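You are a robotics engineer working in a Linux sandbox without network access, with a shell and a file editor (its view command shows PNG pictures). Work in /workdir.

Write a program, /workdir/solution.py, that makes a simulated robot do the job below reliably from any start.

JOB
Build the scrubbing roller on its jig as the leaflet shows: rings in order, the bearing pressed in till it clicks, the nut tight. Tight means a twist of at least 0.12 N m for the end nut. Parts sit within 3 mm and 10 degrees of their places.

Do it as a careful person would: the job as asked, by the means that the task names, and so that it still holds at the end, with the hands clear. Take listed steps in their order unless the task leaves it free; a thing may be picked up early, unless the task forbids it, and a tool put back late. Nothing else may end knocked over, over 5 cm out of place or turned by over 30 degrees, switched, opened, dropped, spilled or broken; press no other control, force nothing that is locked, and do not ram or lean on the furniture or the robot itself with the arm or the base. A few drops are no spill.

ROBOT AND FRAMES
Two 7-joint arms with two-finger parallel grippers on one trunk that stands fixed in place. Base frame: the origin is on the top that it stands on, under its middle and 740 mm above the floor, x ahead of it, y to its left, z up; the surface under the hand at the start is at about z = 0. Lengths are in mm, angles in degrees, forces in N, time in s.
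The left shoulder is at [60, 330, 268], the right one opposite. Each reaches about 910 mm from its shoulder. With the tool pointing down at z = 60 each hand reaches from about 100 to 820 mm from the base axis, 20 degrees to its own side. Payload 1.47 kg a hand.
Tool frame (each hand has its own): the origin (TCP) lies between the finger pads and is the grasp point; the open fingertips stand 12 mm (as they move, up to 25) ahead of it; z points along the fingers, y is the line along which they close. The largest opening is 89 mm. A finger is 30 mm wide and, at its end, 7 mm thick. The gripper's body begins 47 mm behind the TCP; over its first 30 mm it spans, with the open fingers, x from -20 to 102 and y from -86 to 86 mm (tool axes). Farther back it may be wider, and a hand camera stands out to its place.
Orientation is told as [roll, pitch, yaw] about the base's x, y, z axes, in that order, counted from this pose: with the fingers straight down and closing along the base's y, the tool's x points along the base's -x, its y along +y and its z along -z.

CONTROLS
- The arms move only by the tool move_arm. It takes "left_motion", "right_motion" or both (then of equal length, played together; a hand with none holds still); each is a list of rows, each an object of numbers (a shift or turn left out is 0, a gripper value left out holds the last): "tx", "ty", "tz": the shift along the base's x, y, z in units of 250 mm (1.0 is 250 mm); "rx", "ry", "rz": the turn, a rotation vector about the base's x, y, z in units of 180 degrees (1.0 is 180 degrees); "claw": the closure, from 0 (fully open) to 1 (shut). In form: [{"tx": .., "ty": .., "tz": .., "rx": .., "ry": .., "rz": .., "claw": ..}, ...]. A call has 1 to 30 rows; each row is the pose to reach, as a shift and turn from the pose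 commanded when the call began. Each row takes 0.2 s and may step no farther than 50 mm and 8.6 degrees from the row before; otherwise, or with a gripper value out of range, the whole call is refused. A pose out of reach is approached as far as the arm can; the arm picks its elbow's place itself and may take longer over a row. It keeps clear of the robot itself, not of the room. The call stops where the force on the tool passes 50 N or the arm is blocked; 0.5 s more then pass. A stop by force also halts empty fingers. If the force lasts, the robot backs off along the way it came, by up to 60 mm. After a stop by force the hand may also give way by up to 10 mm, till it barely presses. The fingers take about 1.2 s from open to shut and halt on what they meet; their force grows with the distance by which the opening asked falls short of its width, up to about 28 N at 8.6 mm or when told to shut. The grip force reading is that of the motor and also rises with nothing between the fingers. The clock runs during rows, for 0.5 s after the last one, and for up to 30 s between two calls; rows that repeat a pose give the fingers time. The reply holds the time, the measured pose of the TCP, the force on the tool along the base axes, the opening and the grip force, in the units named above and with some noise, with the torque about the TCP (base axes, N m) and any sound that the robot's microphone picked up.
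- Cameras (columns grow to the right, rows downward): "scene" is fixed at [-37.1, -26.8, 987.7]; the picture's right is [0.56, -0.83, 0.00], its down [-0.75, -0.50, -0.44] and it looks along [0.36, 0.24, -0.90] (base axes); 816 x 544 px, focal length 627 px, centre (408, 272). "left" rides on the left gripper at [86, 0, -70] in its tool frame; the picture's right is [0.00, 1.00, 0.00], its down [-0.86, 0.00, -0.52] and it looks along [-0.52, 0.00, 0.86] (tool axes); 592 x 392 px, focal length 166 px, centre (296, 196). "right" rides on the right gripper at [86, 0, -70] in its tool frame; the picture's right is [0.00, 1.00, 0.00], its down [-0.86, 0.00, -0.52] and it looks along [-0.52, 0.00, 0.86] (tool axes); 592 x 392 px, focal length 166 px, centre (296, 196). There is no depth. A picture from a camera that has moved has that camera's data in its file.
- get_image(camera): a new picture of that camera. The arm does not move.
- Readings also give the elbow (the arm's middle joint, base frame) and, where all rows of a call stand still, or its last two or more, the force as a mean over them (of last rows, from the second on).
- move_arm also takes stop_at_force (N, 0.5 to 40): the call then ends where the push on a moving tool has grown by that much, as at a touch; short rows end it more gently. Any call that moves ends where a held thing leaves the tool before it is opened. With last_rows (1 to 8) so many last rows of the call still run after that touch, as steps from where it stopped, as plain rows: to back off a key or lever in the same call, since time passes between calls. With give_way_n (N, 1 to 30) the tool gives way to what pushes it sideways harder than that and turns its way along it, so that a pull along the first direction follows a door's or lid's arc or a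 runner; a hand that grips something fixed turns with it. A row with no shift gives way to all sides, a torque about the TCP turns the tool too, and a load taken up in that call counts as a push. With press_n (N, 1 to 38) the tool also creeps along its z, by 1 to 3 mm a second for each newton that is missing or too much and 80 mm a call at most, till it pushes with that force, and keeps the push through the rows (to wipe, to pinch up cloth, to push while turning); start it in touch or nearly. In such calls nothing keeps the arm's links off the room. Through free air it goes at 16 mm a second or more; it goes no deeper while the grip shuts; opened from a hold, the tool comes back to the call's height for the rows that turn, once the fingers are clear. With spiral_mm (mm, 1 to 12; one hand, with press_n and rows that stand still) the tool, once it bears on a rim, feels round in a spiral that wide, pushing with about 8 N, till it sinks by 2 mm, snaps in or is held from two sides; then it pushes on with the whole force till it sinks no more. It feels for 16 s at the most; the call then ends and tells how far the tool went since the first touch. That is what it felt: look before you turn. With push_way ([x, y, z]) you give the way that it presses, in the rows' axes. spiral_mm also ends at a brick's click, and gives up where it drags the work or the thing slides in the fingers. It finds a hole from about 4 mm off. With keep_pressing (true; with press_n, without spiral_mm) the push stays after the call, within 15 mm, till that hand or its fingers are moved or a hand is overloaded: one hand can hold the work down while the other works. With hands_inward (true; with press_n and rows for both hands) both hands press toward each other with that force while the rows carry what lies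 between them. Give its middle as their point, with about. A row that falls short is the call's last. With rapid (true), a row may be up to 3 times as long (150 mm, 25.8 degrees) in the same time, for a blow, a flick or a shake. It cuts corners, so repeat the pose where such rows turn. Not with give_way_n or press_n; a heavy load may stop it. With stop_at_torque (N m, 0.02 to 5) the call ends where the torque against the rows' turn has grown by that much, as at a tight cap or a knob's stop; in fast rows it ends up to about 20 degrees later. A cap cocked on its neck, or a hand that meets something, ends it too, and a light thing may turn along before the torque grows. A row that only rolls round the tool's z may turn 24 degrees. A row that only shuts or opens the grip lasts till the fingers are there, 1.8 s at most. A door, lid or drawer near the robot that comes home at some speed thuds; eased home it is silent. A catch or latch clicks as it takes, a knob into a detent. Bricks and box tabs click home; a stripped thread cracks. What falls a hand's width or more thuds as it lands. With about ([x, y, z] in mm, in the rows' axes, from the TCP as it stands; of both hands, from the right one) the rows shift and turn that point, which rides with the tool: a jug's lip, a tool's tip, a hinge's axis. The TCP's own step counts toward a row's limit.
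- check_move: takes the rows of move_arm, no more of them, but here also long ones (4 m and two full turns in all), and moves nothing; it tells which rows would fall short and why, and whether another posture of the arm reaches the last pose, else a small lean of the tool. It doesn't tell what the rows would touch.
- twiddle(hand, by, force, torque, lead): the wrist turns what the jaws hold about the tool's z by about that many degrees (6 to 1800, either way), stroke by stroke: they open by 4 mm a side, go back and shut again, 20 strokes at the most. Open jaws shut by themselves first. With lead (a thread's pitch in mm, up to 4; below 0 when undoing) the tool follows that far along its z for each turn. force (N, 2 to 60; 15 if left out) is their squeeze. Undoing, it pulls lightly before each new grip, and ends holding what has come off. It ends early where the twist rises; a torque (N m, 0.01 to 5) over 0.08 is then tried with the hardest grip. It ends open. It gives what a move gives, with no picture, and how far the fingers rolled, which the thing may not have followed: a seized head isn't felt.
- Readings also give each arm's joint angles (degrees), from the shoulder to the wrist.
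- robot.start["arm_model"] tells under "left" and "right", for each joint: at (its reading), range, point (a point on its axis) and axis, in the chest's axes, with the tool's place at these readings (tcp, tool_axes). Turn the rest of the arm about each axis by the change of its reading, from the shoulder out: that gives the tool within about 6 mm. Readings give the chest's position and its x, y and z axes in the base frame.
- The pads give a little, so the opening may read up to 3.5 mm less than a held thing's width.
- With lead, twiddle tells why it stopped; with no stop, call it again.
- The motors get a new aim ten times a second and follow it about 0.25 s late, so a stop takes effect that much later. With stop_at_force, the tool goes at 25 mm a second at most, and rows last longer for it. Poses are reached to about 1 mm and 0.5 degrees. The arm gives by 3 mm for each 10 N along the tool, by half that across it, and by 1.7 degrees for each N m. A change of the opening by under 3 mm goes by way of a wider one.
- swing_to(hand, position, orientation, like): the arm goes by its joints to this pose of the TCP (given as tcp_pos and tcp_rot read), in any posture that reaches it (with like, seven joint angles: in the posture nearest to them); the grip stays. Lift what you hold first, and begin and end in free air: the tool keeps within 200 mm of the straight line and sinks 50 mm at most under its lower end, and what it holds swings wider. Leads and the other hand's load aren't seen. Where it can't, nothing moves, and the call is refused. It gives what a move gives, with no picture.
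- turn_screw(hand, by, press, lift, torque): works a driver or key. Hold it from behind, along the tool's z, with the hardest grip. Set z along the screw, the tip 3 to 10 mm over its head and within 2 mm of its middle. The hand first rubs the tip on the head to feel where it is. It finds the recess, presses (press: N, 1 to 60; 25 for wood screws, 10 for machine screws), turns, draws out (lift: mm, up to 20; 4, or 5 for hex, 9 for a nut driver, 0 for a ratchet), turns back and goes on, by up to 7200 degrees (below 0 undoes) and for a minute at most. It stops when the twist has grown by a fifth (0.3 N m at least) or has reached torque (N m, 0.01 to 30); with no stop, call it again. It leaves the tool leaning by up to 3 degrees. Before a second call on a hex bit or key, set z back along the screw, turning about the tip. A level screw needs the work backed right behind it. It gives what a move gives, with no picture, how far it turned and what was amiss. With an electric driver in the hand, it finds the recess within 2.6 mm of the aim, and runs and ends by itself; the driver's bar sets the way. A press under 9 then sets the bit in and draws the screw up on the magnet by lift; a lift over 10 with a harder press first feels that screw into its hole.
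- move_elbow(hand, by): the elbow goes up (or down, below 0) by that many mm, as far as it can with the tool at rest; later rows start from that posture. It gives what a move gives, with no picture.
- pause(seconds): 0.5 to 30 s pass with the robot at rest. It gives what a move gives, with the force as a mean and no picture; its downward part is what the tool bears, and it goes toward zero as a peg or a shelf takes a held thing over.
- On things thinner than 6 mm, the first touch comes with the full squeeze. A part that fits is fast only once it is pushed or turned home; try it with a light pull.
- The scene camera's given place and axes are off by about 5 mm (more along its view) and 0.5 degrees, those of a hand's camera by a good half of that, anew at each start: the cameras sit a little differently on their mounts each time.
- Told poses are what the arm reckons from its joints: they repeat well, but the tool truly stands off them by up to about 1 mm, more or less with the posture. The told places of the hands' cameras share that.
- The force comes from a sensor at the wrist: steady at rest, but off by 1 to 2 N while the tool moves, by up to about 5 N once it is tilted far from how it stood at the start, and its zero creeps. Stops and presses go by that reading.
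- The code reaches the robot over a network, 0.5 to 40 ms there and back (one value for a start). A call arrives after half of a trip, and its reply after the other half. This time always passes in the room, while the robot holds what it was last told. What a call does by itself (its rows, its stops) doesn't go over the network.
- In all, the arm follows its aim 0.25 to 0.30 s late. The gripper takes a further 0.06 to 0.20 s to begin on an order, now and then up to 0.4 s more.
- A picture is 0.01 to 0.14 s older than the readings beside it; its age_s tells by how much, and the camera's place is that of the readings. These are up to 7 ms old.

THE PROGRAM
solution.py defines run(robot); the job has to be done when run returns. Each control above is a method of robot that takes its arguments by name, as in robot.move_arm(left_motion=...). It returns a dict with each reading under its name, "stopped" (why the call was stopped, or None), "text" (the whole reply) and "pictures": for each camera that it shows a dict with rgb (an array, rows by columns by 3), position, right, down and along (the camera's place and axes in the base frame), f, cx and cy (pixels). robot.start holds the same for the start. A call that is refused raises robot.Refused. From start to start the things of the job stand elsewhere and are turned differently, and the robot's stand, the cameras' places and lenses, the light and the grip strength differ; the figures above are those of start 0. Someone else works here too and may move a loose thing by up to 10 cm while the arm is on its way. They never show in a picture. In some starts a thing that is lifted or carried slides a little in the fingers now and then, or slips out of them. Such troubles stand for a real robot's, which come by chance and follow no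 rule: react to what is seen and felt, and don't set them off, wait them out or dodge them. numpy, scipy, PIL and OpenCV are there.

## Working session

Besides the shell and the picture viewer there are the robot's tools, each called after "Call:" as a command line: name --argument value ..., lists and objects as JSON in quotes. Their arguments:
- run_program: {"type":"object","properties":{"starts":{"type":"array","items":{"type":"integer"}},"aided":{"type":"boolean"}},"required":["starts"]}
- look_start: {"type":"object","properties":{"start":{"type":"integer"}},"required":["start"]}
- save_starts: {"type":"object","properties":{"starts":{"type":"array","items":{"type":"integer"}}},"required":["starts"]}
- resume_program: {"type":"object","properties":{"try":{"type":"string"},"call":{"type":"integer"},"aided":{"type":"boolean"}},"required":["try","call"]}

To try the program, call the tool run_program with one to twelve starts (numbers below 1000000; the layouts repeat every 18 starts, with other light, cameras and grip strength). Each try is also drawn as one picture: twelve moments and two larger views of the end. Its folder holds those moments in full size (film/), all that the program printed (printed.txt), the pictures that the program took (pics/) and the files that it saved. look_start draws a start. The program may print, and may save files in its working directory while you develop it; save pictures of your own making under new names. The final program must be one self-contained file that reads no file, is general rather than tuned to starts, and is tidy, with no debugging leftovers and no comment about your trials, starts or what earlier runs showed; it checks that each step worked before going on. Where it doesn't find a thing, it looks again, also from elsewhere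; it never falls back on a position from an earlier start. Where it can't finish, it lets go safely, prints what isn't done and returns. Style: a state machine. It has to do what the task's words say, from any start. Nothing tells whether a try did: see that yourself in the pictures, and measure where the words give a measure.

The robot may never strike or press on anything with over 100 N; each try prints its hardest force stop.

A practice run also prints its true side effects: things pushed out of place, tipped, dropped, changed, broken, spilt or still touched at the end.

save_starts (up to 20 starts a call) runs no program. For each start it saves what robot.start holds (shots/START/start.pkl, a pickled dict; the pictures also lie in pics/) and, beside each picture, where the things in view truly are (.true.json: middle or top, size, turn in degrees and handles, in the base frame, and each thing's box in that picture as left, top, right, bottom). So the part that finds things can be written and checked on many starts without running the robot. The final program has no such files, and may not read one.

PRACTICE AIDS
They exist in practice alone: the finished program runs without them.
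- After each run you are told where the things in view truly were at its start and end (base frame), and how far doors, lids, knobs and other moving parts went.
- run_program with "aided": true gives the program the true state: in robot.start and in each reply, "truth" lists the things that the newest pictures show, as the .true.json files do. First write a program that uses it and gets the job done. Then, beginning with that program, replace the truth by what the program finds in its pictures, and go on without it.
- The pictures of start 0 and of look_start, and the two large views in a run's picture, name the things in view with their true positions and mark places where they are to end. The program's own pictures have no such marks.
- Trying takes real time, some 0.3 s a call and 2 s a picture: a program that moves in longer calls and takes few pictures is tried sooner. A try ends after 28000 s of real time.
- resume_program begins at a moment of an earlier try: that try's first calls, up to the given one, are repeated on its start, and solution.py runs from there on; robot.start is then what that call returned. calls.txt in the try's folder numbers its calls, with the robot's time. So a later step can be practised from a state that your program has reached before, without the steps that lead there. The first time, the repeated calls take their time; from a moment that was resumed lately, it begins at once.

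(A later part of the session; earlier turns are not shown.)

View /workdir/v/scenes0.png

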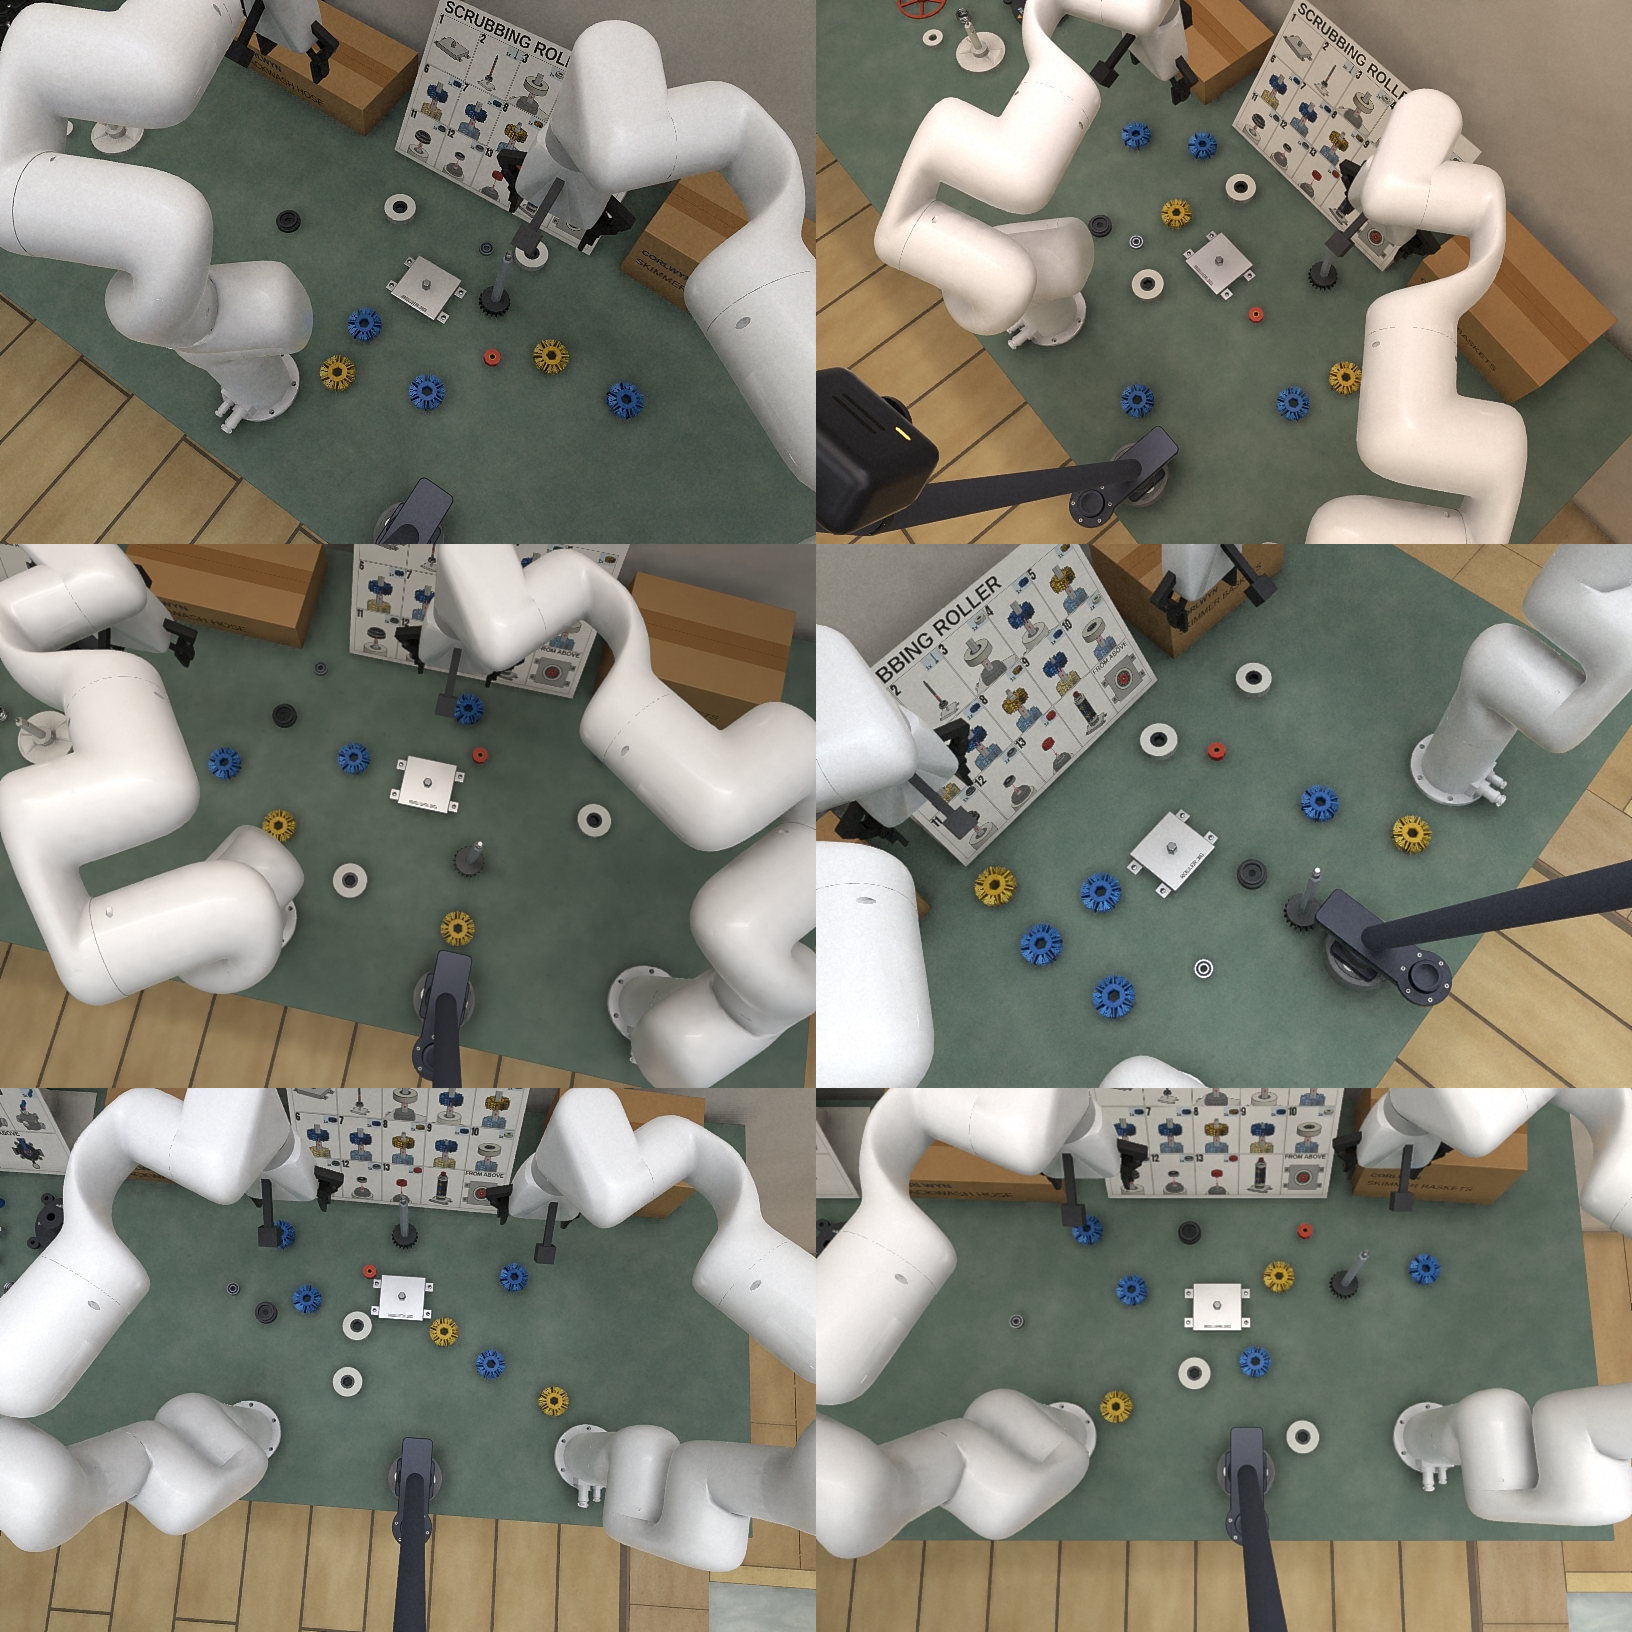

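View /workdir/v/scenes1.png

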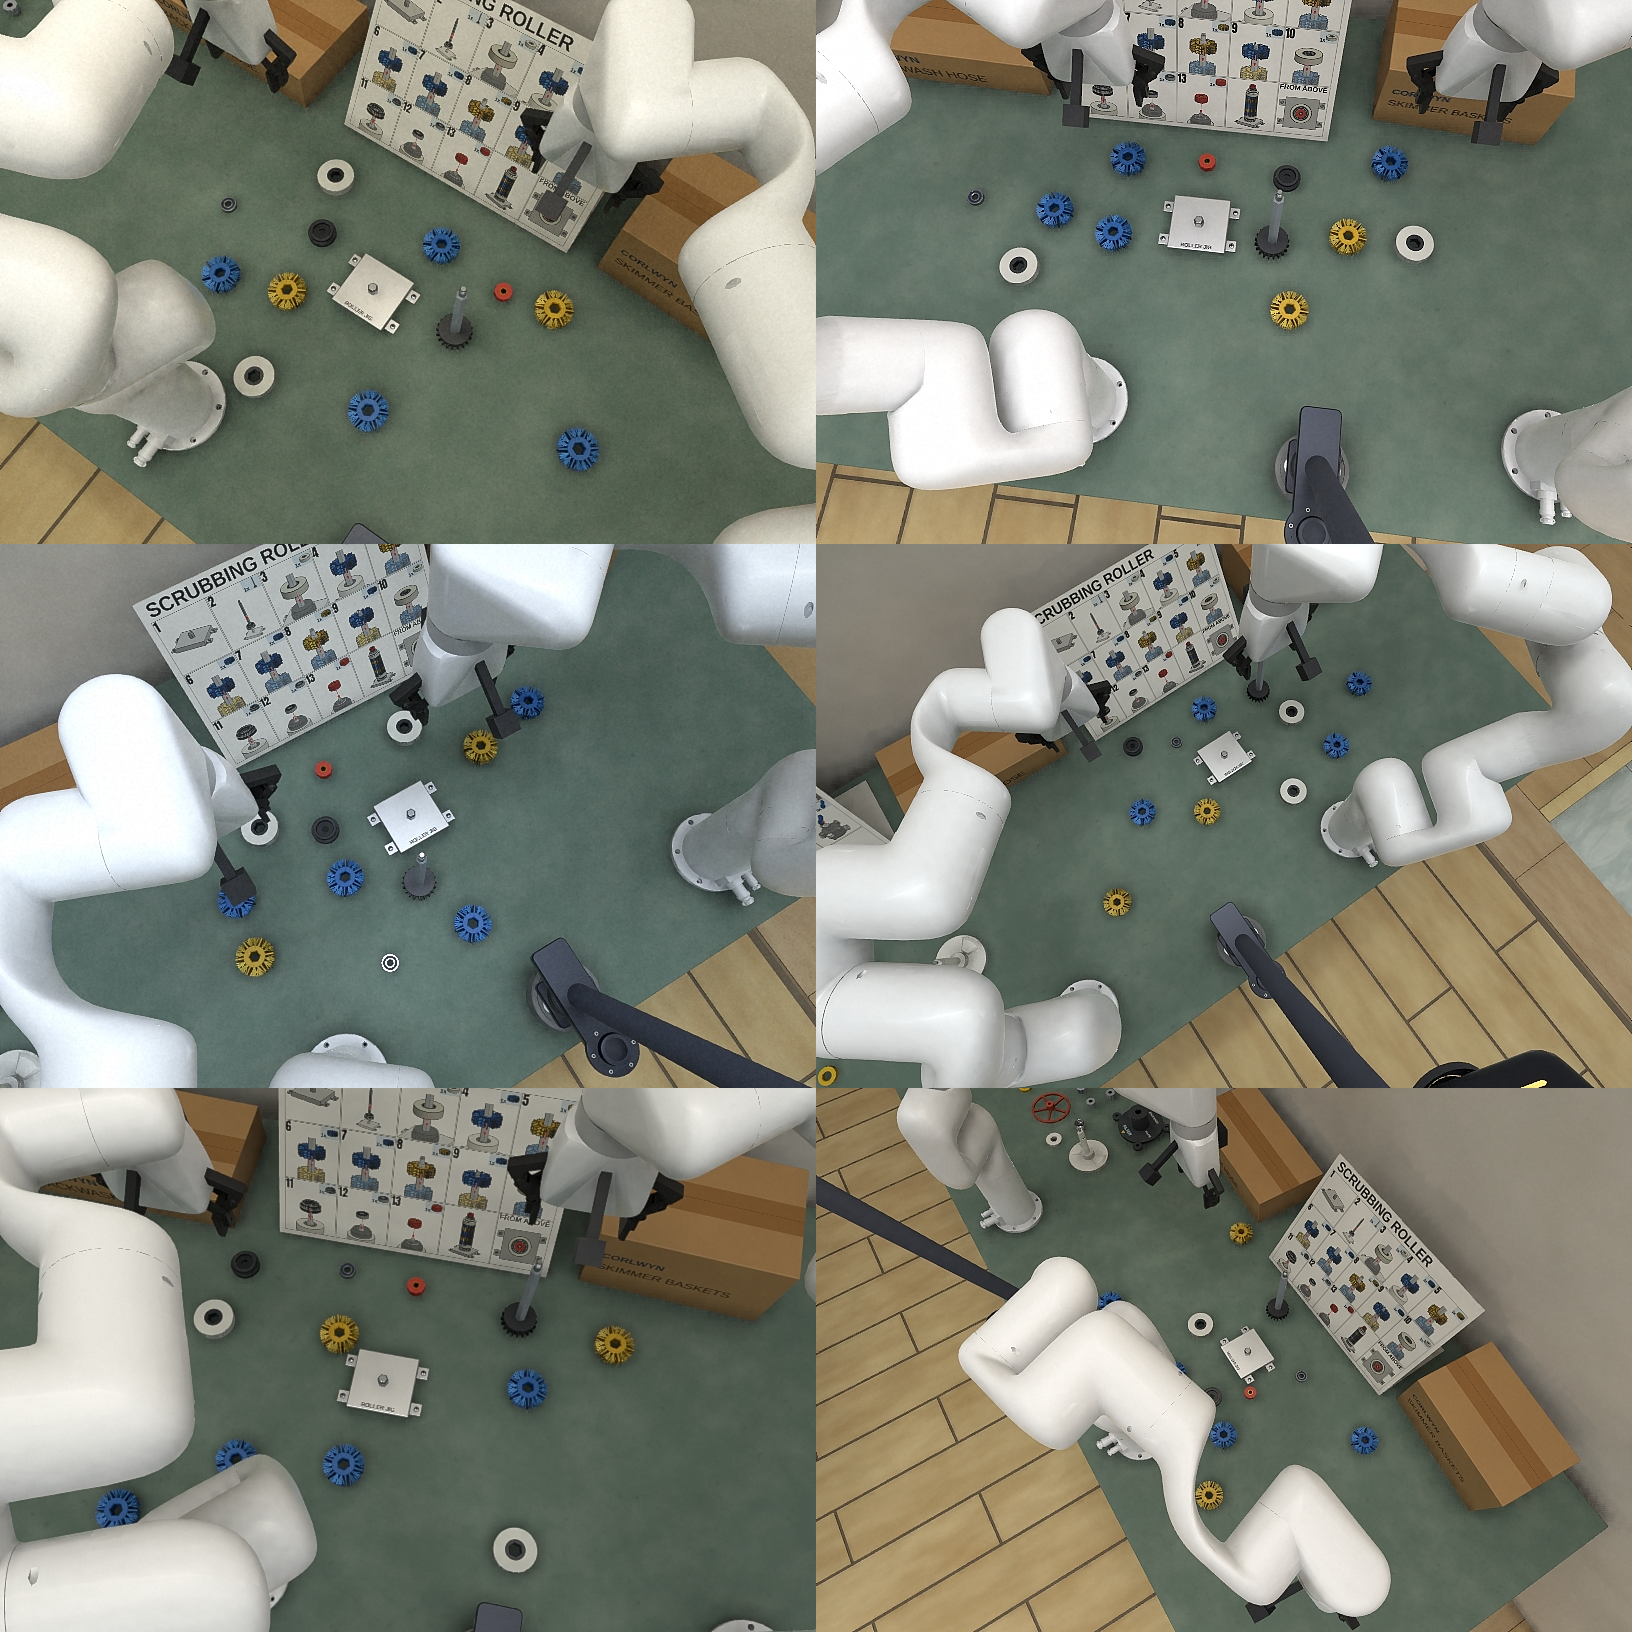

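View /workdir/v/scenes2.png

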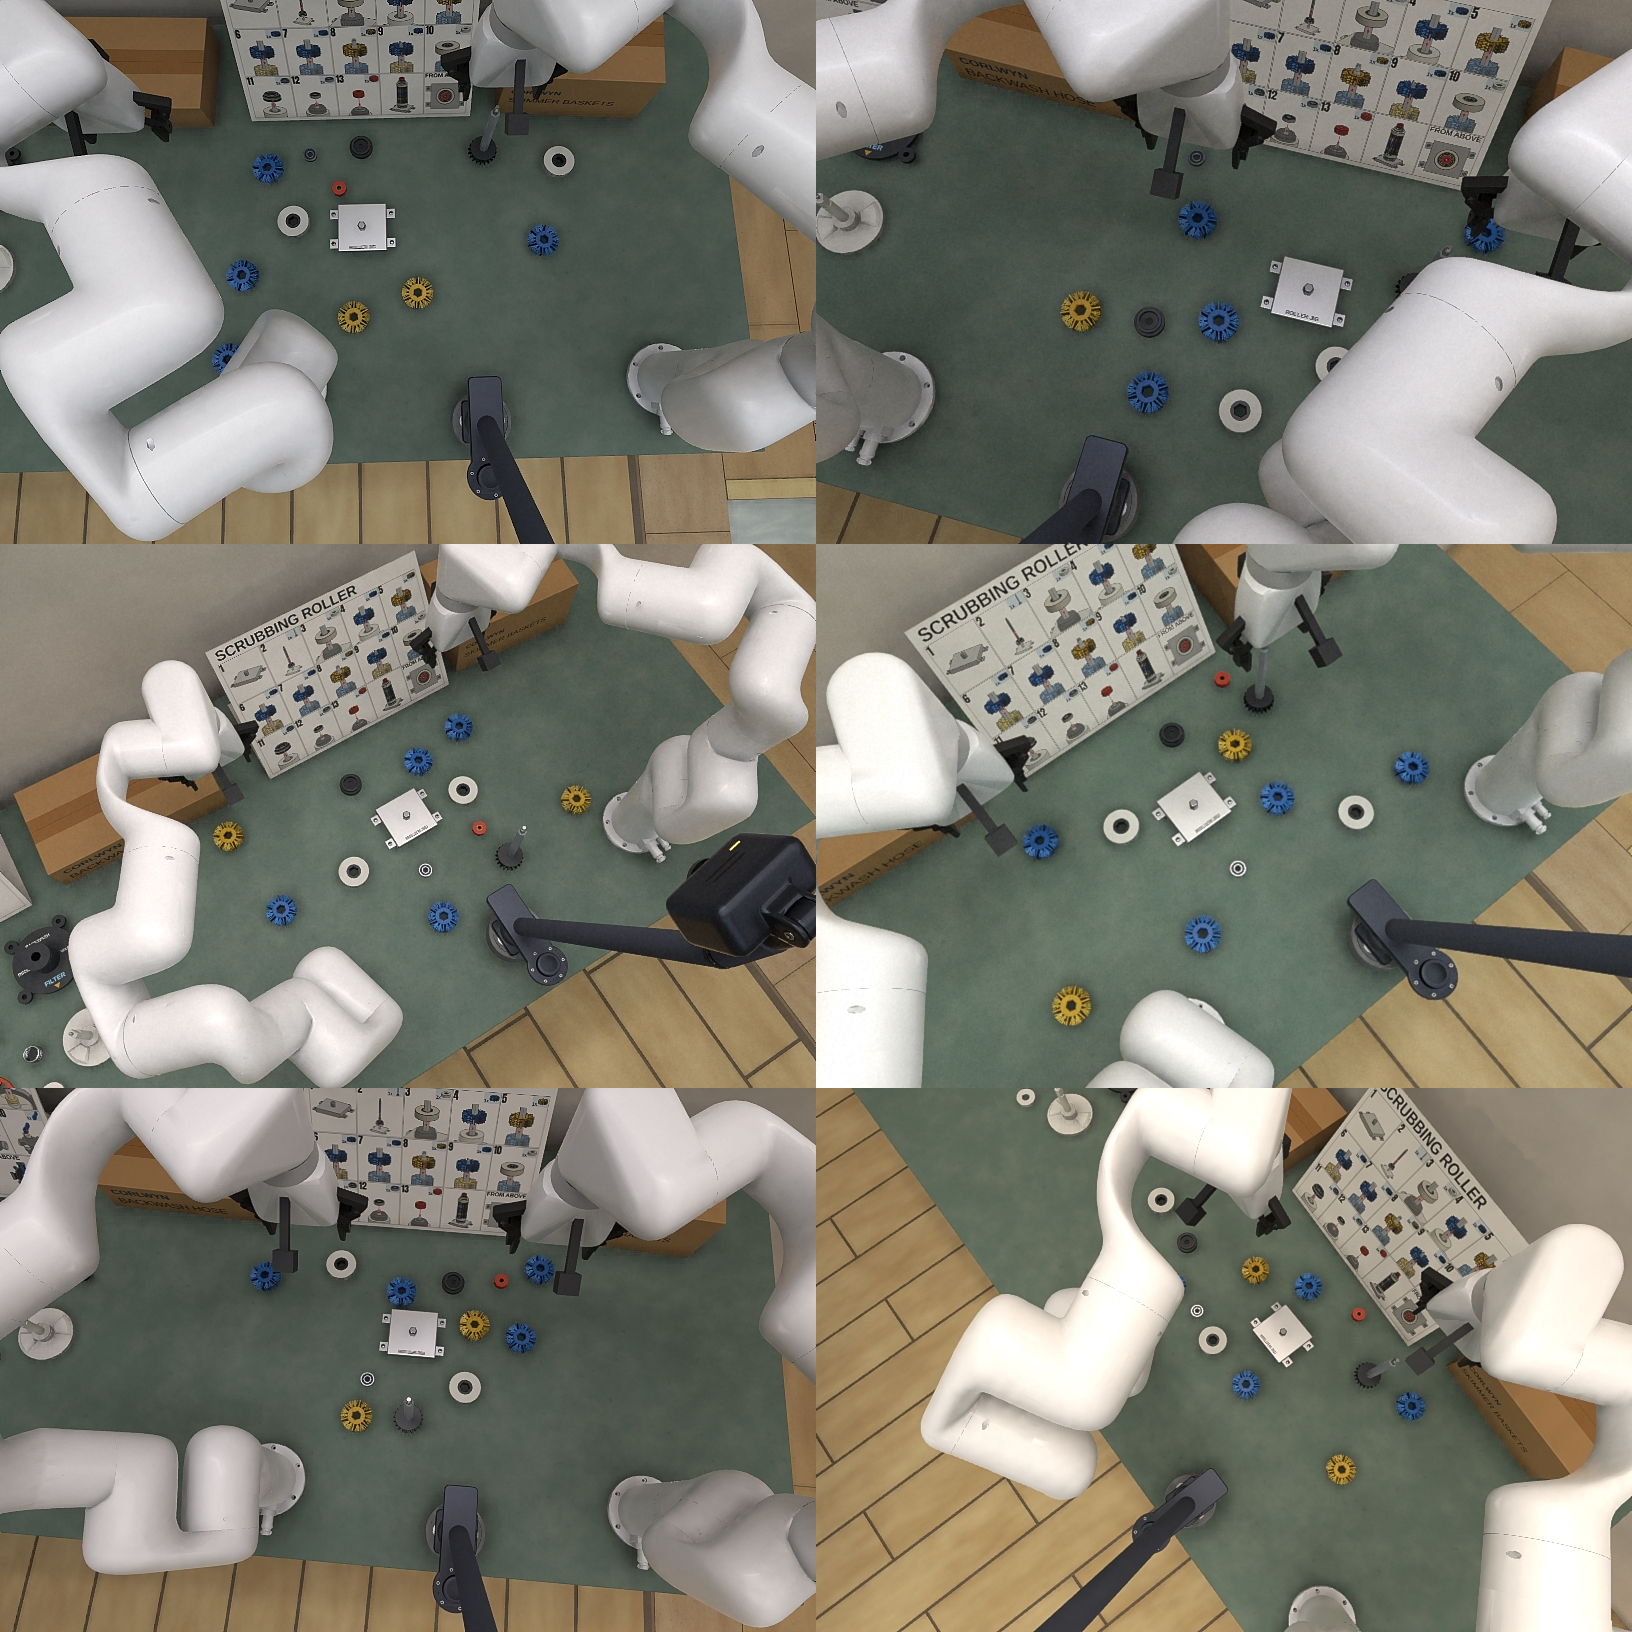

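```bash
cd /workdir; cat > /tmp/ls2.py <<'E'
import json,pickle,glob
ab={'blue brush ring':'B','yellow brush ring':'Y','climbing ring':'W','end disc':'disc','end nut':'nut','roller bearing':'brg','roller core':'core','roller leaflet':'LEAF','carton of backwash hose':'c80','carton of skimmer baskets':'c140'}
for s in range(18):
    st=pickle.load(open(f'shots/{s}/start.pkl','rb'))
    seen={}
    for c in ['scene','left','right']:
        for t in json.load(open(f'shots/{s}/pics/000_{c}.true.json'))['things']:
            seen[(t['name'],tuple(t['centre']))]=t
    print(s,' '.join(f"{ab.get(t['name'],t['name'])}({t['centre'][0]:.0f},{t['centre'][1]:.0f}{','+str(int(t['yaw'])) if 'leaf' in t['name'] else ''})" for k,t in sorted(seen.items())))
E
python3 /tmp/ls2.py
```

```text
0 B(185,404) B(197,98) B(235,248) B(363,-171) c80(655,650) c140(655,-200) W(457,328) W(509,82) disc(321,484) nut(305,41) brg(477,154) core(395,89) LEAF(662,206,-89) Y(142,234) Y(361,-38)
1 B(76,100) B(274,-81) B(407,516) B(491,411) c140(655,-200) W(224,254) W(484,290) disc(232,408) nut(334,81) brg(263,337) core(478,56) LEAF(664,200,-90) Y(356,330) Y(374,-108)
2 B(312,461) B(370,238) B(486,-205) B(504,57) c80(655,550) W(155,194) W(347,-197) disc(423,381) nut(422,19) brg(527,340) core(231,2) LEAF(665,84,-90) valve lid(459,805) valve rotor(290,790) Y(115,-2) Y(221,337)
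3 B(180,-150) B(222,259) B(337,163) B(349,271) c80(605,500) c140(605,-350) W(395,-259) W(437,-75) disc(189,2) nut(356,-119) brg(153,152) core(97,1) LEAF(614,50,-90) Y(44,-196) Y(460,253)
4 B(227,-134) B(335,241) B(408,-173) B(467,308) c140(655,-350) W(173,144) W(286,135) disc(302,322) nut(400,119) brg(347,394) core(482,54) LEAF(644,63,-92) Y(163,-261) Y(286,-39)
5 B(197,-20) B(333,209) B(373,-340) B(451,297) c80(605,500) c140(605,-350) W(61,-103) W(175,91) disc(447,103) nut(448,-116) brg(274,423) core(344,-187) LEAF(614,50,-90) Y(115,231) Y(358,-66)
6 B(200,104) B(245,408) B(316,-166) B(470,156) c80(655,650) c140(655,-200) W(150,267) W(477,361) disc(387,322) nut(457,37) brg(345,476) core(366,66) LEAF(664,200,-90) Y(279,307) Y(475,-39)
7 B(321,331) B(349,430) B(452,330) B(491,-92) c140(655,-200) W(249,466) W(355,-135) disc(448,71) nut(459,201) brg(358,563) core(334,84) LEAF(620,220,-90) Y(227,48) Y(355,-32)
8 B(156,56) B(316,188) B(371,349) B(424,-223) W(455,266) W(489,-20) disc(401,178) nut(491,132) brg(169,193) core(252,93) LEAF(664,50,-90) Y(279,362) Y(395,-111)
9 B(228,-423) B(321,-563) B(345,20) B(473,-229) c80(655,250) W(196,-279) W(351,-388) disc(488,-44) nut(510,-367) brg(442,-132) core(441,-358) LEAF(649,-190,-89) Y(210,166) Y(266,-97)
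10 B(103,515) B(201,376) B(222,229) B(381,-5) c80(655,650) c140(655,-200) W(153,-19) W(402,467) disc(501,447) nut(511,182) brg(521,291) core(488,21) LEAF(664,200,-90) Y(413,278) Y(473,-122)
11 B(142,-26) B(183,-254) B(207,-431) B(457,-598) c80(655,150) W(133,-135) W(295,-185) disc(229,-345) nut(306,-382) brg(425,-408) core(469,-243) LEAF(634,-320,-88) Y(116,-524) Y(506,-24)
12 B(115,440) B(265,420) B(317,-134) B(470,376) c80(655,650) c140(655,-200) W(365,327) W(469,-173) disc(509,200) nut(426,242) brg(497,298) core(496,-31) LEAF(664,200,-90) Y(184,218) Y(225,101)
13 B(154,-17) B(276,-87) B(420,-17) B(502,-435) c140(655,-600) W(160,-147) W(251,-262) disc(251,9) nut(299,-481) brg(522,12) core(390,-350) LEAF(665,-196,-91) Y(153,-261) Y(242,108)
14 B(96,93) B(265,346) B(389,-33) B(411,-143) c80(605,500) c140(605,-350) W(258,193) W(290,-75) disc(418,108) nut(207,-60) brg(191,74) core(130,-79) LEAF(605,28,-91) Y(157,-256) Y(446,364)
15 B(173,214) B(181,-236) B(278,-20) B(454,334) c80(655,550) c140(655,-300) W(178,-106) W(394,215) disc(481,50) nut(513,-84) brg(223,106) core(444,-112) LEAF(664,100,-90) Y(206,436) Y(397,-23)
16 B(359,-104) B(432,128) B(442,394) B(502,-136) c140(655,-300) W(254,-4) W(477,250) disc(461,31) nut(470,-62) brg(255,176) core(190,95) LEAF(666,105,-90) Y(185,189) Y(376,-15)
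17 B(224,112) B(231,371) B(458,195) B(461,-127) c140(655,-250) W(227,226) W(327,542) disc(315,432) nut(501,84) brg(240,298) core(434,-26) LEAF(652,172,-94) Y(268,-136) Y(392,292)
```

```bash
mkdir -p /workdir/dev; cd /workdir; cat > dev/base.py <<'E'
import math, time
import numpy as np, cv2
from scipy.spatial.transform import Rotation as Rot
R0=np.diag([-1.,1.,-1.])
def rpy(r,p,y): return Rot.from_euler('xyz',[r,p,y],degrees=True).as_matrix()@R0
class Rb:
    def __init__(s,robot):
        s.r=robot; s.last=robot.start; s.n=0
    def pose(s,h):
        return np.array(s.last[h+'_tcp_pos'],float), rpy(*s.last[h+'_tcp_rot'])
    def upd(s,rep):
        s.last=rep; return rep
    def go(s,h,p=None,R=None,claw=None,step=45,astep=8,show=False,**kw):
        p0,Ra=s.pose(h)
        p=p0 if p is None else np.array(p,float); R=Ra if R is None else R
        d=p-p0; rv=Rot.from_matrix(R@Ra.T).as_rotvec(degrees=True)
        n=max(1,int(math.ceil(max(np.linalg.norm(d)/step,np.linalg.norm(rv)/astep))))
        rows=[]
        for i in range(1,min(n,30)+1):
            a=d*i/n/250; b=rv*i/n/180
            r=dict(tx=a[0],ty=a[1],tz=a[2],rx=b[0],ry=b[1],rz=b[2])
            if claw is not None: r['claw']=claw
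            rows.append({k:float(v) for k,v in r.items()})
        t=time.time()
        rep=s.upd(s.r.move_arm(**{h+'_motion':rows},**kw))
        if show: print(rep['text'])
        print('go',h,np.round(p,1),'->',rep[h+'_tcp_pos'],rep[h+'_tcp_rot'],'F',rep[h+'_ft_force'],'gap',rep[h+'_finger_gap'],rep['stopped'],'t',rep['time_s'],'%.1fs'%(time.time()-t))
        if n>30 and not rep['stopped']: return s.go(h,p,R,claw,step,astep,show,**kw)
        return rep
    def grip(s,h,claw):
        rep=s.upd(s.r.move_arm(**{h+'_motion':[{'claw':claw}]}))
        print('grip',h,claw,rep[h+'_finger_gap'],rep[h+'_grasp_force'],rep[h+'_ft_force'],rep['stopped'])
        return rep
    def pic(s,c):
        rep=s.r.get_image(camera=c)
        return rep['pictures'][c]
def truth(rep,name):
    tr=rep['truth']; tr=tr['things'] if isinstance(tr,dict) else tr
    return [t for t in tr if t['name']==name]
E
cat > dev/e1.py <<'E'
def run(robot):
    b=Rb(robot)
    print(type(robot.start['truth']), str(robot.start['truth'])[:600])
    rep=b.go('left',[400,500,330],show=True)
    print(rep.keys(), {k:type(v) for k,v in rep['pictures'].items()} , type(rep['pictures']))
    t=time.time(); r=robot.get_image(camera='right'); print(time.time()-t, r.keys(), r['text'])
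    # leaflet close-ups
    b.go('right',[450,150,330])
    for y in (110,205,300):
        b.go('right',[560,y,170],rpy(0,-20,0)); b.pic('right')
        b.go('right',[590,y,235],rpy(0,-20,0)); b.pic('right')
    b.go('right',[450,200,330],rpy(0,0,0))
    # jig
    b.go('right',[350,205,120],rpy(0,0,0)); b.pic('right')
    b.go('right',[350,205,70],rpy(0,0,0)); b.pic('right')
    b.go('right',[350,205,300],rpy(0,0,0))
    b.go('right',[395,89,260],rpy(0,0,0)); b.pic('right')
    b.go('right',[395,89,215],rpy(0,0,0)); b.pic('right')
    b.go('right',[395,89,300],rpy(0,0,0))
    b.go('right',[363,-171,300],rpy(0,0,0))
    b.go('right',[363,-171,60],rpy(0,0,0)); b.pic('right')
    b.go('right',[363,-171,25],rpy(0,0,0)); b.pic('right')
    b.go('right',[363,-171,300],rpy(0,0,0))
    b.go('left',[321,484,60]); b.pic('left')
    b.go('left',[321,484,25]); b.pic('left')
    b.go('left',[321,484,100])
    b.go('left',[457,328,100])
    b.go('left',[457,328,60]); b.pic('left')
    b.go('left',[457,328,25]); b.pic('left')
    b.go('left',[457,328,300]); 
    b.pic('scene')
E
cat dev/base.py dev/e1.py > solution.py
```

```text
(no output)
```

Call:
run_program --starts '[0]' --aided true

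```text
start 0: the program ran to its end; ended at 36 s after 44 calls; force stops 0; side effects: none; picture: runs/002_start0/film.png
truly, at the start (base frame, mm): roller core middle [395.0, 89.0, 94.0], turned 165.0 degrees; climbing ring middle [457.0, 328.0, 8.0], turned -172.0 degrees; blue brush ring middle [197.0, 98.0, 9.0], turned -151.0 degrees; yellow brush ring middle [142.0, 234.0, 9.0], turned 89.0 degrees; blue brush ring middle [235.0, 248.0, 9.0], turned -62.0 degrees; blue brush ring middle [363.0, -171.0, 9.0], turned -142.0 degrees; yellow brush ring middle [361.0, -38.0, 9.0], turned 122.0 degrees; blue brush ring middle [185.0, 404.0, 9.0], turned 37.0 degrees; climbing ring middle [509.0, 82.0, 8.0], turned -73.0 degrees; end disc middle [321.0, 484.0, 8.0], turned 115.0 degrees; roller bearing middle [477.0, 154.0, 4.0], turned -13.0 degrees; end nut middle [305.0, 41.0, 8.0], turned 30.0 degrees; carton of backwash hose middle [655.0, 650.0, 40.0], turned -92.0 degrees; roller leaflet middle [662.0, 206.0, 133.0], turned -89.0 degrees; carton of skimmer baskets middle [655.0, -200.0, 70.0], turned -94.0 degrees
truly, at the end (base frame, mm): roller core middle [395.0, 89.0, 94.0], turned 165.0 degrees; climbing ring middle [457.0, 328.0, 8.0], turned -172.0 degrees; blue brush ring middle [197.0, 98.0, 9.0], turned -151.0 degrees; yellow brush ring middle [142.0, 234.0, 9.0], turned 89.0 degrees; blue brush ring middle [235.0, 248.0, 9.0], turned -62.0 degrees; blue brush ring middle [363.0, -171.0, 9.0], turned -142.0 degrees; yellow brush ring middle [361.0, -38.0, 9.0], turned 122.0 degrees; climbing ring middle [509.0, 82.0, 8.0], turned -73.0 degrees; end disc middle [321.0, 484.0, 8.0], turned 115.0 degrees; roller bearing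 middle [477.0, 154.0, 4.0], turned -13.0 degrees; end nut middle [305.0, 41.0, 8.0], turned 30.0 degrees; roller leaflet middle [662.0, 206.0, 133.0], turned -89.0 degrees; carton of skimmer baskets middle [655.0, -200.0, 70.0], turned -94.0 degrees
None t 6.2 0.5s
go right [560. 205. 170.] -> [561.0, 205.2, 172.2] [0.0, -20.4, -0.1] F [-0.1, 0.1, 0.7] gap 88.8 None t 7.3 0.5s
go right [590. 205. 235.] -> [588.8, 205.2, 233.2] [0.3, -19.7, 0.0] F [-0.1, 0.1, 0.2] gap 88.8 None t 8.5 0.5s
go right [560. 300. 170.] -> [586.4, 211.4, 228.0] [0.3, -19.8, 0.0] F [-0.1, -0.1, -0.1] gap 88.8 None t 9.5 0.5s
go right [590. 300. 235.] -> [585.7, 212.3, 227.9] [0.3, -19.8, 0.0] F [-0.2, 0.0, 0.3] gap 88.8 None t 10.2 0.5s
go right [450. 200. 330.] -> [500.2, 204.1, 291.3] [0.3, -8.1, 0.0] F [-0.5, 0.2, 0.2] gap 88.8 None t 11.6 0.8s
go right [350. 205. 120.] -> [349.5, 204.0, 118.4] [0.0, 0.3, -0.1] F [-0.6, 0.2, -0.2] gap 88.8 None t 14.3 1.0s
go right [350. 205.  70.] -> [350.8, 205.0, 70.6] [0.0, 0.1, -0.1] F [-0.1, 0.1, -0.2] gap 88.8 None t 15.3 0.4s
go right [350. 205. 300.] -> [349.6, 205.2, 301.1] [0.1, 0.0, -0.1] F [-0.3, -0.3, 0.4] gap 88.8 None t 17.3 0.9s
go right [395.  89. 260.] -> [394.2, 88.6, 259.1] [0.1, 0.1, 0.2] F [0.0, 0.0, 0.4] gap 88.8 None t 18.4 0.6s
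go right [395.  89. 215.] -> [395.5, 89.9, 215.7] [-0.3, -0.2, 0.1] F [0.1, 0.3, -0.1] gap 88.8 None t 19.2 0.4s
go right [395.  89. 300.] -> [395.2, 88.3, 298.8] [0.0, 0.1, 0.1] F [-0.5, 0.2, 0.0] gap 88.8 None t 20.3 0.5s
go right [ 363. -171.  300.] -> [363.1, -171.2, 300.1] [0.1, 0.1, 0.1] F [-0.3, 0.2, 0.1] gap 88.8 None t 22.3 1.3s
go right [ 363. -171.   60.] -> [362.6, -171.3, 60.6] [0.0, 0.1, -0.4] F [0.2, 0.3, 0.1] gap 88.8 None t 24.0 1.1s
go right [ 363. -171.   25.] -> [363.2, -171.0, 24.2] [0.0, 0.1, 0.1] F [-0.1, 0.3, 0.3] gap 88.8 None t 24.8 0.5s
go right [ 363. -171.  300.] -> [362.6, -171.2, 299.8] [0.1, -0.1, 0.1] F [-0.2, 0.2, -0.2] gap 88.8 None t 26.8 0.9s
go left [321. 484.  60.] -> [320.0, 483.6, 60.0] [-0.1, 0.1, 0.1] F [-0.1, 0.0, 0.0] gap 88.8 None t 28.7 1.2s
go left [321. 484.  25.] -> [322.0, 483.8, 25.2] [0.0, 0.0, 0.1] F [-0.2, -0.3, 0.2] gap 88.8 None t 29.7 0.5s
go left [321. 484. 100.] -> [320.6, 484.2, 100.6] [0.1, -0.2, 0.1] F [0.3, -0.7, 0.2] gap 88.8 None t 30.6 0.6s
go left [457. 328. 100.] -> [457.3, 328.1, 99.8] [0.0, 0.0, 0.2] F [0.0, 0.3, 0.3] gap 88.8 None t 32.6 1.1s
go left [457. 328.  60.] -> [457.0, 327.9, 59.6] [0.0, 0.0, 0.1] F [0.0, -0.5, 0.3] gap 88.8 None t 33.6 0.8s
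go left [457. 328.  25.] -> [457.0, 329.2, 25.2] [0.0, 0.0, 0.2] F [-0.1, -0.1, 0.4] gap 88.8 None t 34.4 0.4s
go left [457. 328. 300.] -> [456.6, 327.3, 300.2] [0.0, -0.1, 0.2] F [0.0, -0.1, 0.5] gap 88.8 None t 36.4 0.9s
```

```bash
cd /workdir; ls runs/002_start0 runs/002_start0/*/; head -70 runs/002_start0/printed.txt; head -20 runs/002_start0/calls.txt
```

```text
runs/002_start0:
calls.txt
film
film.png
pics
printed.txt
solution.py

runs/002_start0/film/:
00_0s.png
01_5s.png
02_5s.png
03_10s.png
04_15s.png
05_20s.png
06_20s.png
07_27s.png
08_33s.png
09_36s.png
10_36s.png
11_36s.png

runs/002_start0/pics/:
000_left.json
000_left.png
000_right.json
000_right.png
000_scene.json
000_scene.png
002_right.json
002_right.png
006_right.json
006_right.png
008_right.json
008_right.png
010_right.json
010_right.png
012_right.json
012_right.png
014_right.json
014_right.png
017_right.json
017_right.png
020_right.json
020_right.png
023_right.json
023_right.png
026_right.json
026_right.png
028_right.json
028_right.png
033_right.json
033_right.png
035_right.json
035_right.png
039_left.json
039_left.png
041_left.json
041_left.png
046_left.json
046_left.png
048_left.json
048_left.png
050_scene.json
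050_scene.png
<class 'list'> [{'name': 'roller core', 'centre': [395.0, 89.0, 94.0], 'size': [54.0, 54.0, 188.0], 'yaw': 165.0, 'tilt': 0, 'foot_top_z': [0.0, 188.0]}, {'name': 'climbing ring', 'centre': [457.0, 328.0, 8.0], 'size': [58.0, 57.0, 16.0], 'yaw': -172.0, 'tilt': 0, 'foot_top_z': [0.0, 16.0]}, {'name': 'blue brush ring', 'centre': [197.0, 98.0, 9.0], 'size': [57.0, 56.0, 18.0], 'yaw': -151.0, 'tilt': 0, 'foot_top_z': [0.0, 18.0]}, {'name': 'yellow brush ring', 'centre': [142.0, 234.0, 9.0], 'size': [57.0, 56.0, 18.0], 'yaw': 89.0, 'tilt': 0, 'foot_top_z': [0.0, 18.0]}, {'name': 'blue brush ring', 'centre': [23
time_s: 0.8
left_tcp_pos: [400.0, 500.0, 328.9]
left_tcp_rot: [0.0, -0.1, 0.1]
left_ft_force: [0.4, 0.1, 0.2]
left_wrist_torque: [0.0, 0.07, 0.01]
left_finger_gap: 88.8
left_grasp_force: 0.1
left_joint angles: [-40.7, -19.8, 11.7, 119.7, 4.1, 79.6, 149.7]
left_elbow: [29.1, 289.0, 560.9]
right_tcp_pos: [388.7, 48.5, 328.8]
right_tcp_rot: [0.0, 0.0, -0.1]
right_ft_force: [-0.1, 0.0, 0.0]
right_wrist_torque: [0.0, -0.01, 0.0]
right_finger_gap: 88.8
right_grasp_force: 0.0
right_joint angles: [45.3, 4.4, 3.9, 95.2, -0.3, 80.4, -130.7]
right_elbow: [109.9, -273.9, 555.9]
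left joints allow a turn about the tool's z of: [340.0, -30.0]
chest position: [0.1, -0.1, 268.0]
chest axes: [[1.0, 0.0, 0.0], [0.0, 1.0, 0.0], [0.0, 0.0, 1.0]]
go left [400. 500. 330.] -> [400.0, 500.0, 328.9] [0.0, -0.1, 0.1] F [0.4, 0.1, 0.2] gap 88.8 None t 0.8 0.4s
dict_keys(['stopped', 'text', 'time_s', 'left_tcp_pos', 'left_tcp_rot', 'left_ft_force', 'left_wrist_torque', 'left_finger_gap', 'left_grasp_force', 'left_joint angles', 'left_elbow', 'right_tcp_pos', 'right_tcp_rot', 'right_ft_force', 'right_wrist_torque', 'right_finger_gap', 'right_grasp_force', 'right_joint angles', 'right_elbow', "left joints allow a turn about the tool's z of", 'chest position', 'chest axes', 'truth', 'pictures']) {} <class 'dict'>
0.5460727214813232 dict_keys(['stopped', 'text', 'taken', 'truth', 'pictures']) taken
go right [450. 150. 330.] -> [450.1, 150.1, 330.4] [0.0, 0.0, 0.0] F [-0.2, -0.2, 0.2] gap 88.8 None t 2.8 0.8s
go right [560. 110. 170.] -> [560.5, 110.2, 170.5] [0.2, -19.8, -0.1] F [-0.3, 0.1, 0.2] gap 88.8 None t 5.2 0.8s
go right [590. 110. 235.] -> [589.5, 110.0, 234.0] [-0.3, -19.9, 0.1] F [0.0, 0.3, -0.6] gap 88.8 None t 6.2 0.5s
go right [560. 205. 170.] -> [561.0, 205.2, 172.2] [0.0, -20.4, -0.1] F [-0.1, 0.1, 0.7] gap 88.8 None t 7.3 0.5s
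go right [590. 205. 235.] -> [588.8, 205.2, 233.2] [0.3, -19.7, 0.0] F [-0.1, 0.1, 0.2] gap 88.8 None t 8.5 0.5s
go right [560. 300. 170.] -> [586.4, 211.4, 228.0] [0.3, -19.8, 0.0] F [-0.1, -0.1, -0.1] gap 88.8 None t 9.5 0.5s
go right [590. 300. 235.] -> [585.7, 212.3, 227.9] [0.3, -19.8, 0.0] F [-0.2, 0.0, 0.3] gap 88.8 None t 10.2 0.5s
go right [450. 200. 330.] -> [500.2, 204.1, 291.3] [0.3, -8.1, 0.0] F [-0.5, 0.2, 0.2] gap 88.8 None t 11.6 0.8s
go right [350. 205. 120.] -> [349.5, 204.0, 118.4] [0.0, 0.3, -0.1] F [-0.6, 0.2, -0.2] gap 88.8 None t 14.3 1.0s
go right [350. 205.  70.] -> [350.8, 205.0, 70.6] [0.0, 0.1, -0.1] F [-0.1, 0.1, -0.2] gap 88.8 None t 15.3 0.4s
go right [350. 205. 300.] -> [349.6, 205.2, 301.1] [0.1, 0.0, -0.1] F [-0.3, -0.3, 0.4] gap 88.8 None t 17.3 0.9s
go right [395.  89. 260.] -> [394.2, 88.6, 259.1] [0.1, 0.1, 0.2] F [0.0, 0.0, 0.4] gap 88.8 None t 18.4 0.6s
go right [395.  89. 215.] -> [395.5, 89.9, 215.7] [-0.3, -0.2, 0.1] F [0.1, 0.3, -0.1] gap 88.8 None t 19.2 0.4s
go right [395.  89. 300.] -> [395.2, 88.3, 298.8] [0.0, 0.1, 0.1] F [-0.5, 0.2, 0.0] gap 88.8 None t 20.3 0.5s
go right [ 363. -171.  300.] -> [363.1, -171.2, 300.1] [0.1, 0.1, 0.1] F [-0.3, 0.2, 0.1] gap 88.8 None t 22.3 1.3s
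go right [ 363. -171.   60.] -> [362.6, -171.3, 60.6] [0.0, 0.1, -0.4] F [0.2, 0.3, 0.1] gap 88.8 None t 24.0 1.1s
go right [ 363. -171.   25.] -> [363.2, -171.0, 24.2] [0.0, 0.1, 0.1] F [-0.1, 0.3, 0.3] gap 88.8 None t 24.8 0.5s
go right [ 363. -171.  300.] -> [362.6, -171.2, 299.8] [0.1, -0.1, 0.1] F [-0.2, 0.2, -0.2] gap 88.8 None t 26.8 0.9s
go left [321. 484.  60.] -> [320.0, 483.6, 60.0] [-0.1, 0.1, 0.1] F [-0.1, 0.0, 0.0] gap 88.8 None t 28.7 1.2s
go left [321. 484.  25.] -> [322.0, 483.8, 25.2] [0.0, 0.0, 0.1] F [-0.2, -0.3, 0.2] gap 88.8 None t 29.7 0.5s
go left [321. 484. 100.] -> [320.6, 484.2, 100.6] [0.1, -0.2, 0.1] F [0.3, -0.7, 0.2] gap 88.8 None t 30.6 0.6s
go left [457. 328. 100.] -> [457.3, 328.1, 99.8] [0.0, 0.0, 0.2] F [0.0, 0.3, 0.3] gap 88.8 None t 32.6 1.1s
go left [457. 328.  60.] -> [457.0, 327.9, 59.6] [0.0, 0.0, 0.1] F [0.0, -0.5, 0.3] gap 88.8 None t 33.6 0.8s
go left [457. 328.  25.] -> [457.0, 329.2, 25.2] [0.0, 0.0, 0.2] F [-0.1, -0.1, 0.4] gap 88.8 None t 34.4 0.4s
go left [457. 328. 300.] -> [456.6, 327.3, 300.2] [0.0, -0.1, 0.2] F [0.0, -0.1, 0.5] gap 88.8 None t 36.4 0.9s
1 0.8 s move_arm
2 0.8 s get_image
3 2.8 s move_arm
4 5.2 s move_arm
5 5.2 s get_image
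6 6.2 s move_arm
7 6.2 s get_image
8 7.3 s move_arm
9 7.3 s get_image
10 8.5 s move_arm
11 8.5 s get_image
12 9.5 s move_arm
13 9.5 s get_image
14 10.2 s move_arm
15 10.2 s get_image
16 11.6 s move_arm
17 14.3 s move_arm
18 14.4 s get_image
19 15.3 s move_arm
20 15.3 s get_image
```

View /workdir/runs/002_start0/film.png

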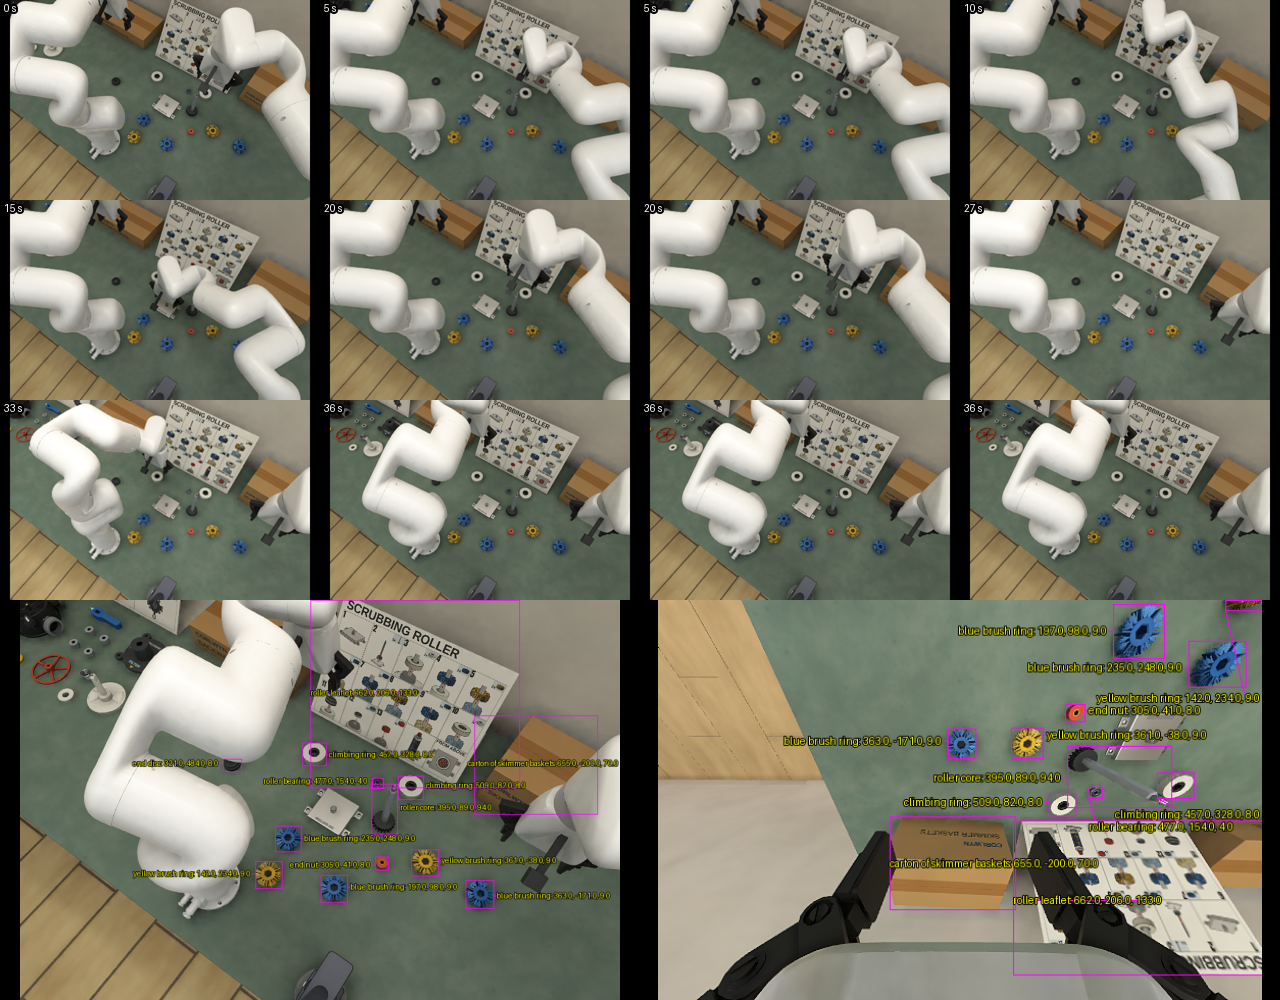

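```bash
cd /workdir; cat > dev/mont.py <<'E'
import sys
from PIL import Image, ImageDraw
def mont(files,out,cols=2,scale=1.0,rot=False,crop=None):
    ims=[]
    for f in files:
        im=Image.open(f).convert('RGB')
        if crop: im=im.crop(crop)
        if rot: im=im.rotate(180)
        im=im.resize((int(im.width*scale),int(im.height*scale)),Image.BICUBIC)
        ImageDraw.Draw(im).text((3,3),f.split('/')[-1],fill=(255,0,255))
        ims.append(im)
    w=max(i.width for i in ims);h=max(i.height for i in ims)
    W=Image.new('RGB',(w*cols,h*((len(ims)+cols-1)//cols)))
    for k,im in enumerate(ims): W.paste(im,((k%cols)*w,(k//cols)*h))
    W.save(out)
if __name__=='__main__':
    import argparse
    a=argparse.ArgumentParser(); a.add_argument('files',nargs='+'); a.add_argument('-o',default='v/m.png'); a.add_argument('-c',type=int,default=2); a.add_argument('-s',type=float,default=1); a.add_argument('-r',action='store_true'); a.add_argument('--crop')
    a=a.parse_args(); mont(a.files,a.o,a.c,a.s,a.r,tuple(map(int,a.crop.split(','))) if a.crop else None)
E
P=runs/002_start0/pics; python3 dev/mont.py $P/006_right.png $P/010_right.png -r -s 2.5 -c 1 -o v/a.png;  python3 dev/mont.py $P/0{20,23,26,28,33,35}_right.png $P/0{39,41,46,48}_left.png -s 2 -c 4 --crop 190,100,400,330 -o v/b.png
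```

```text
(no output)
```

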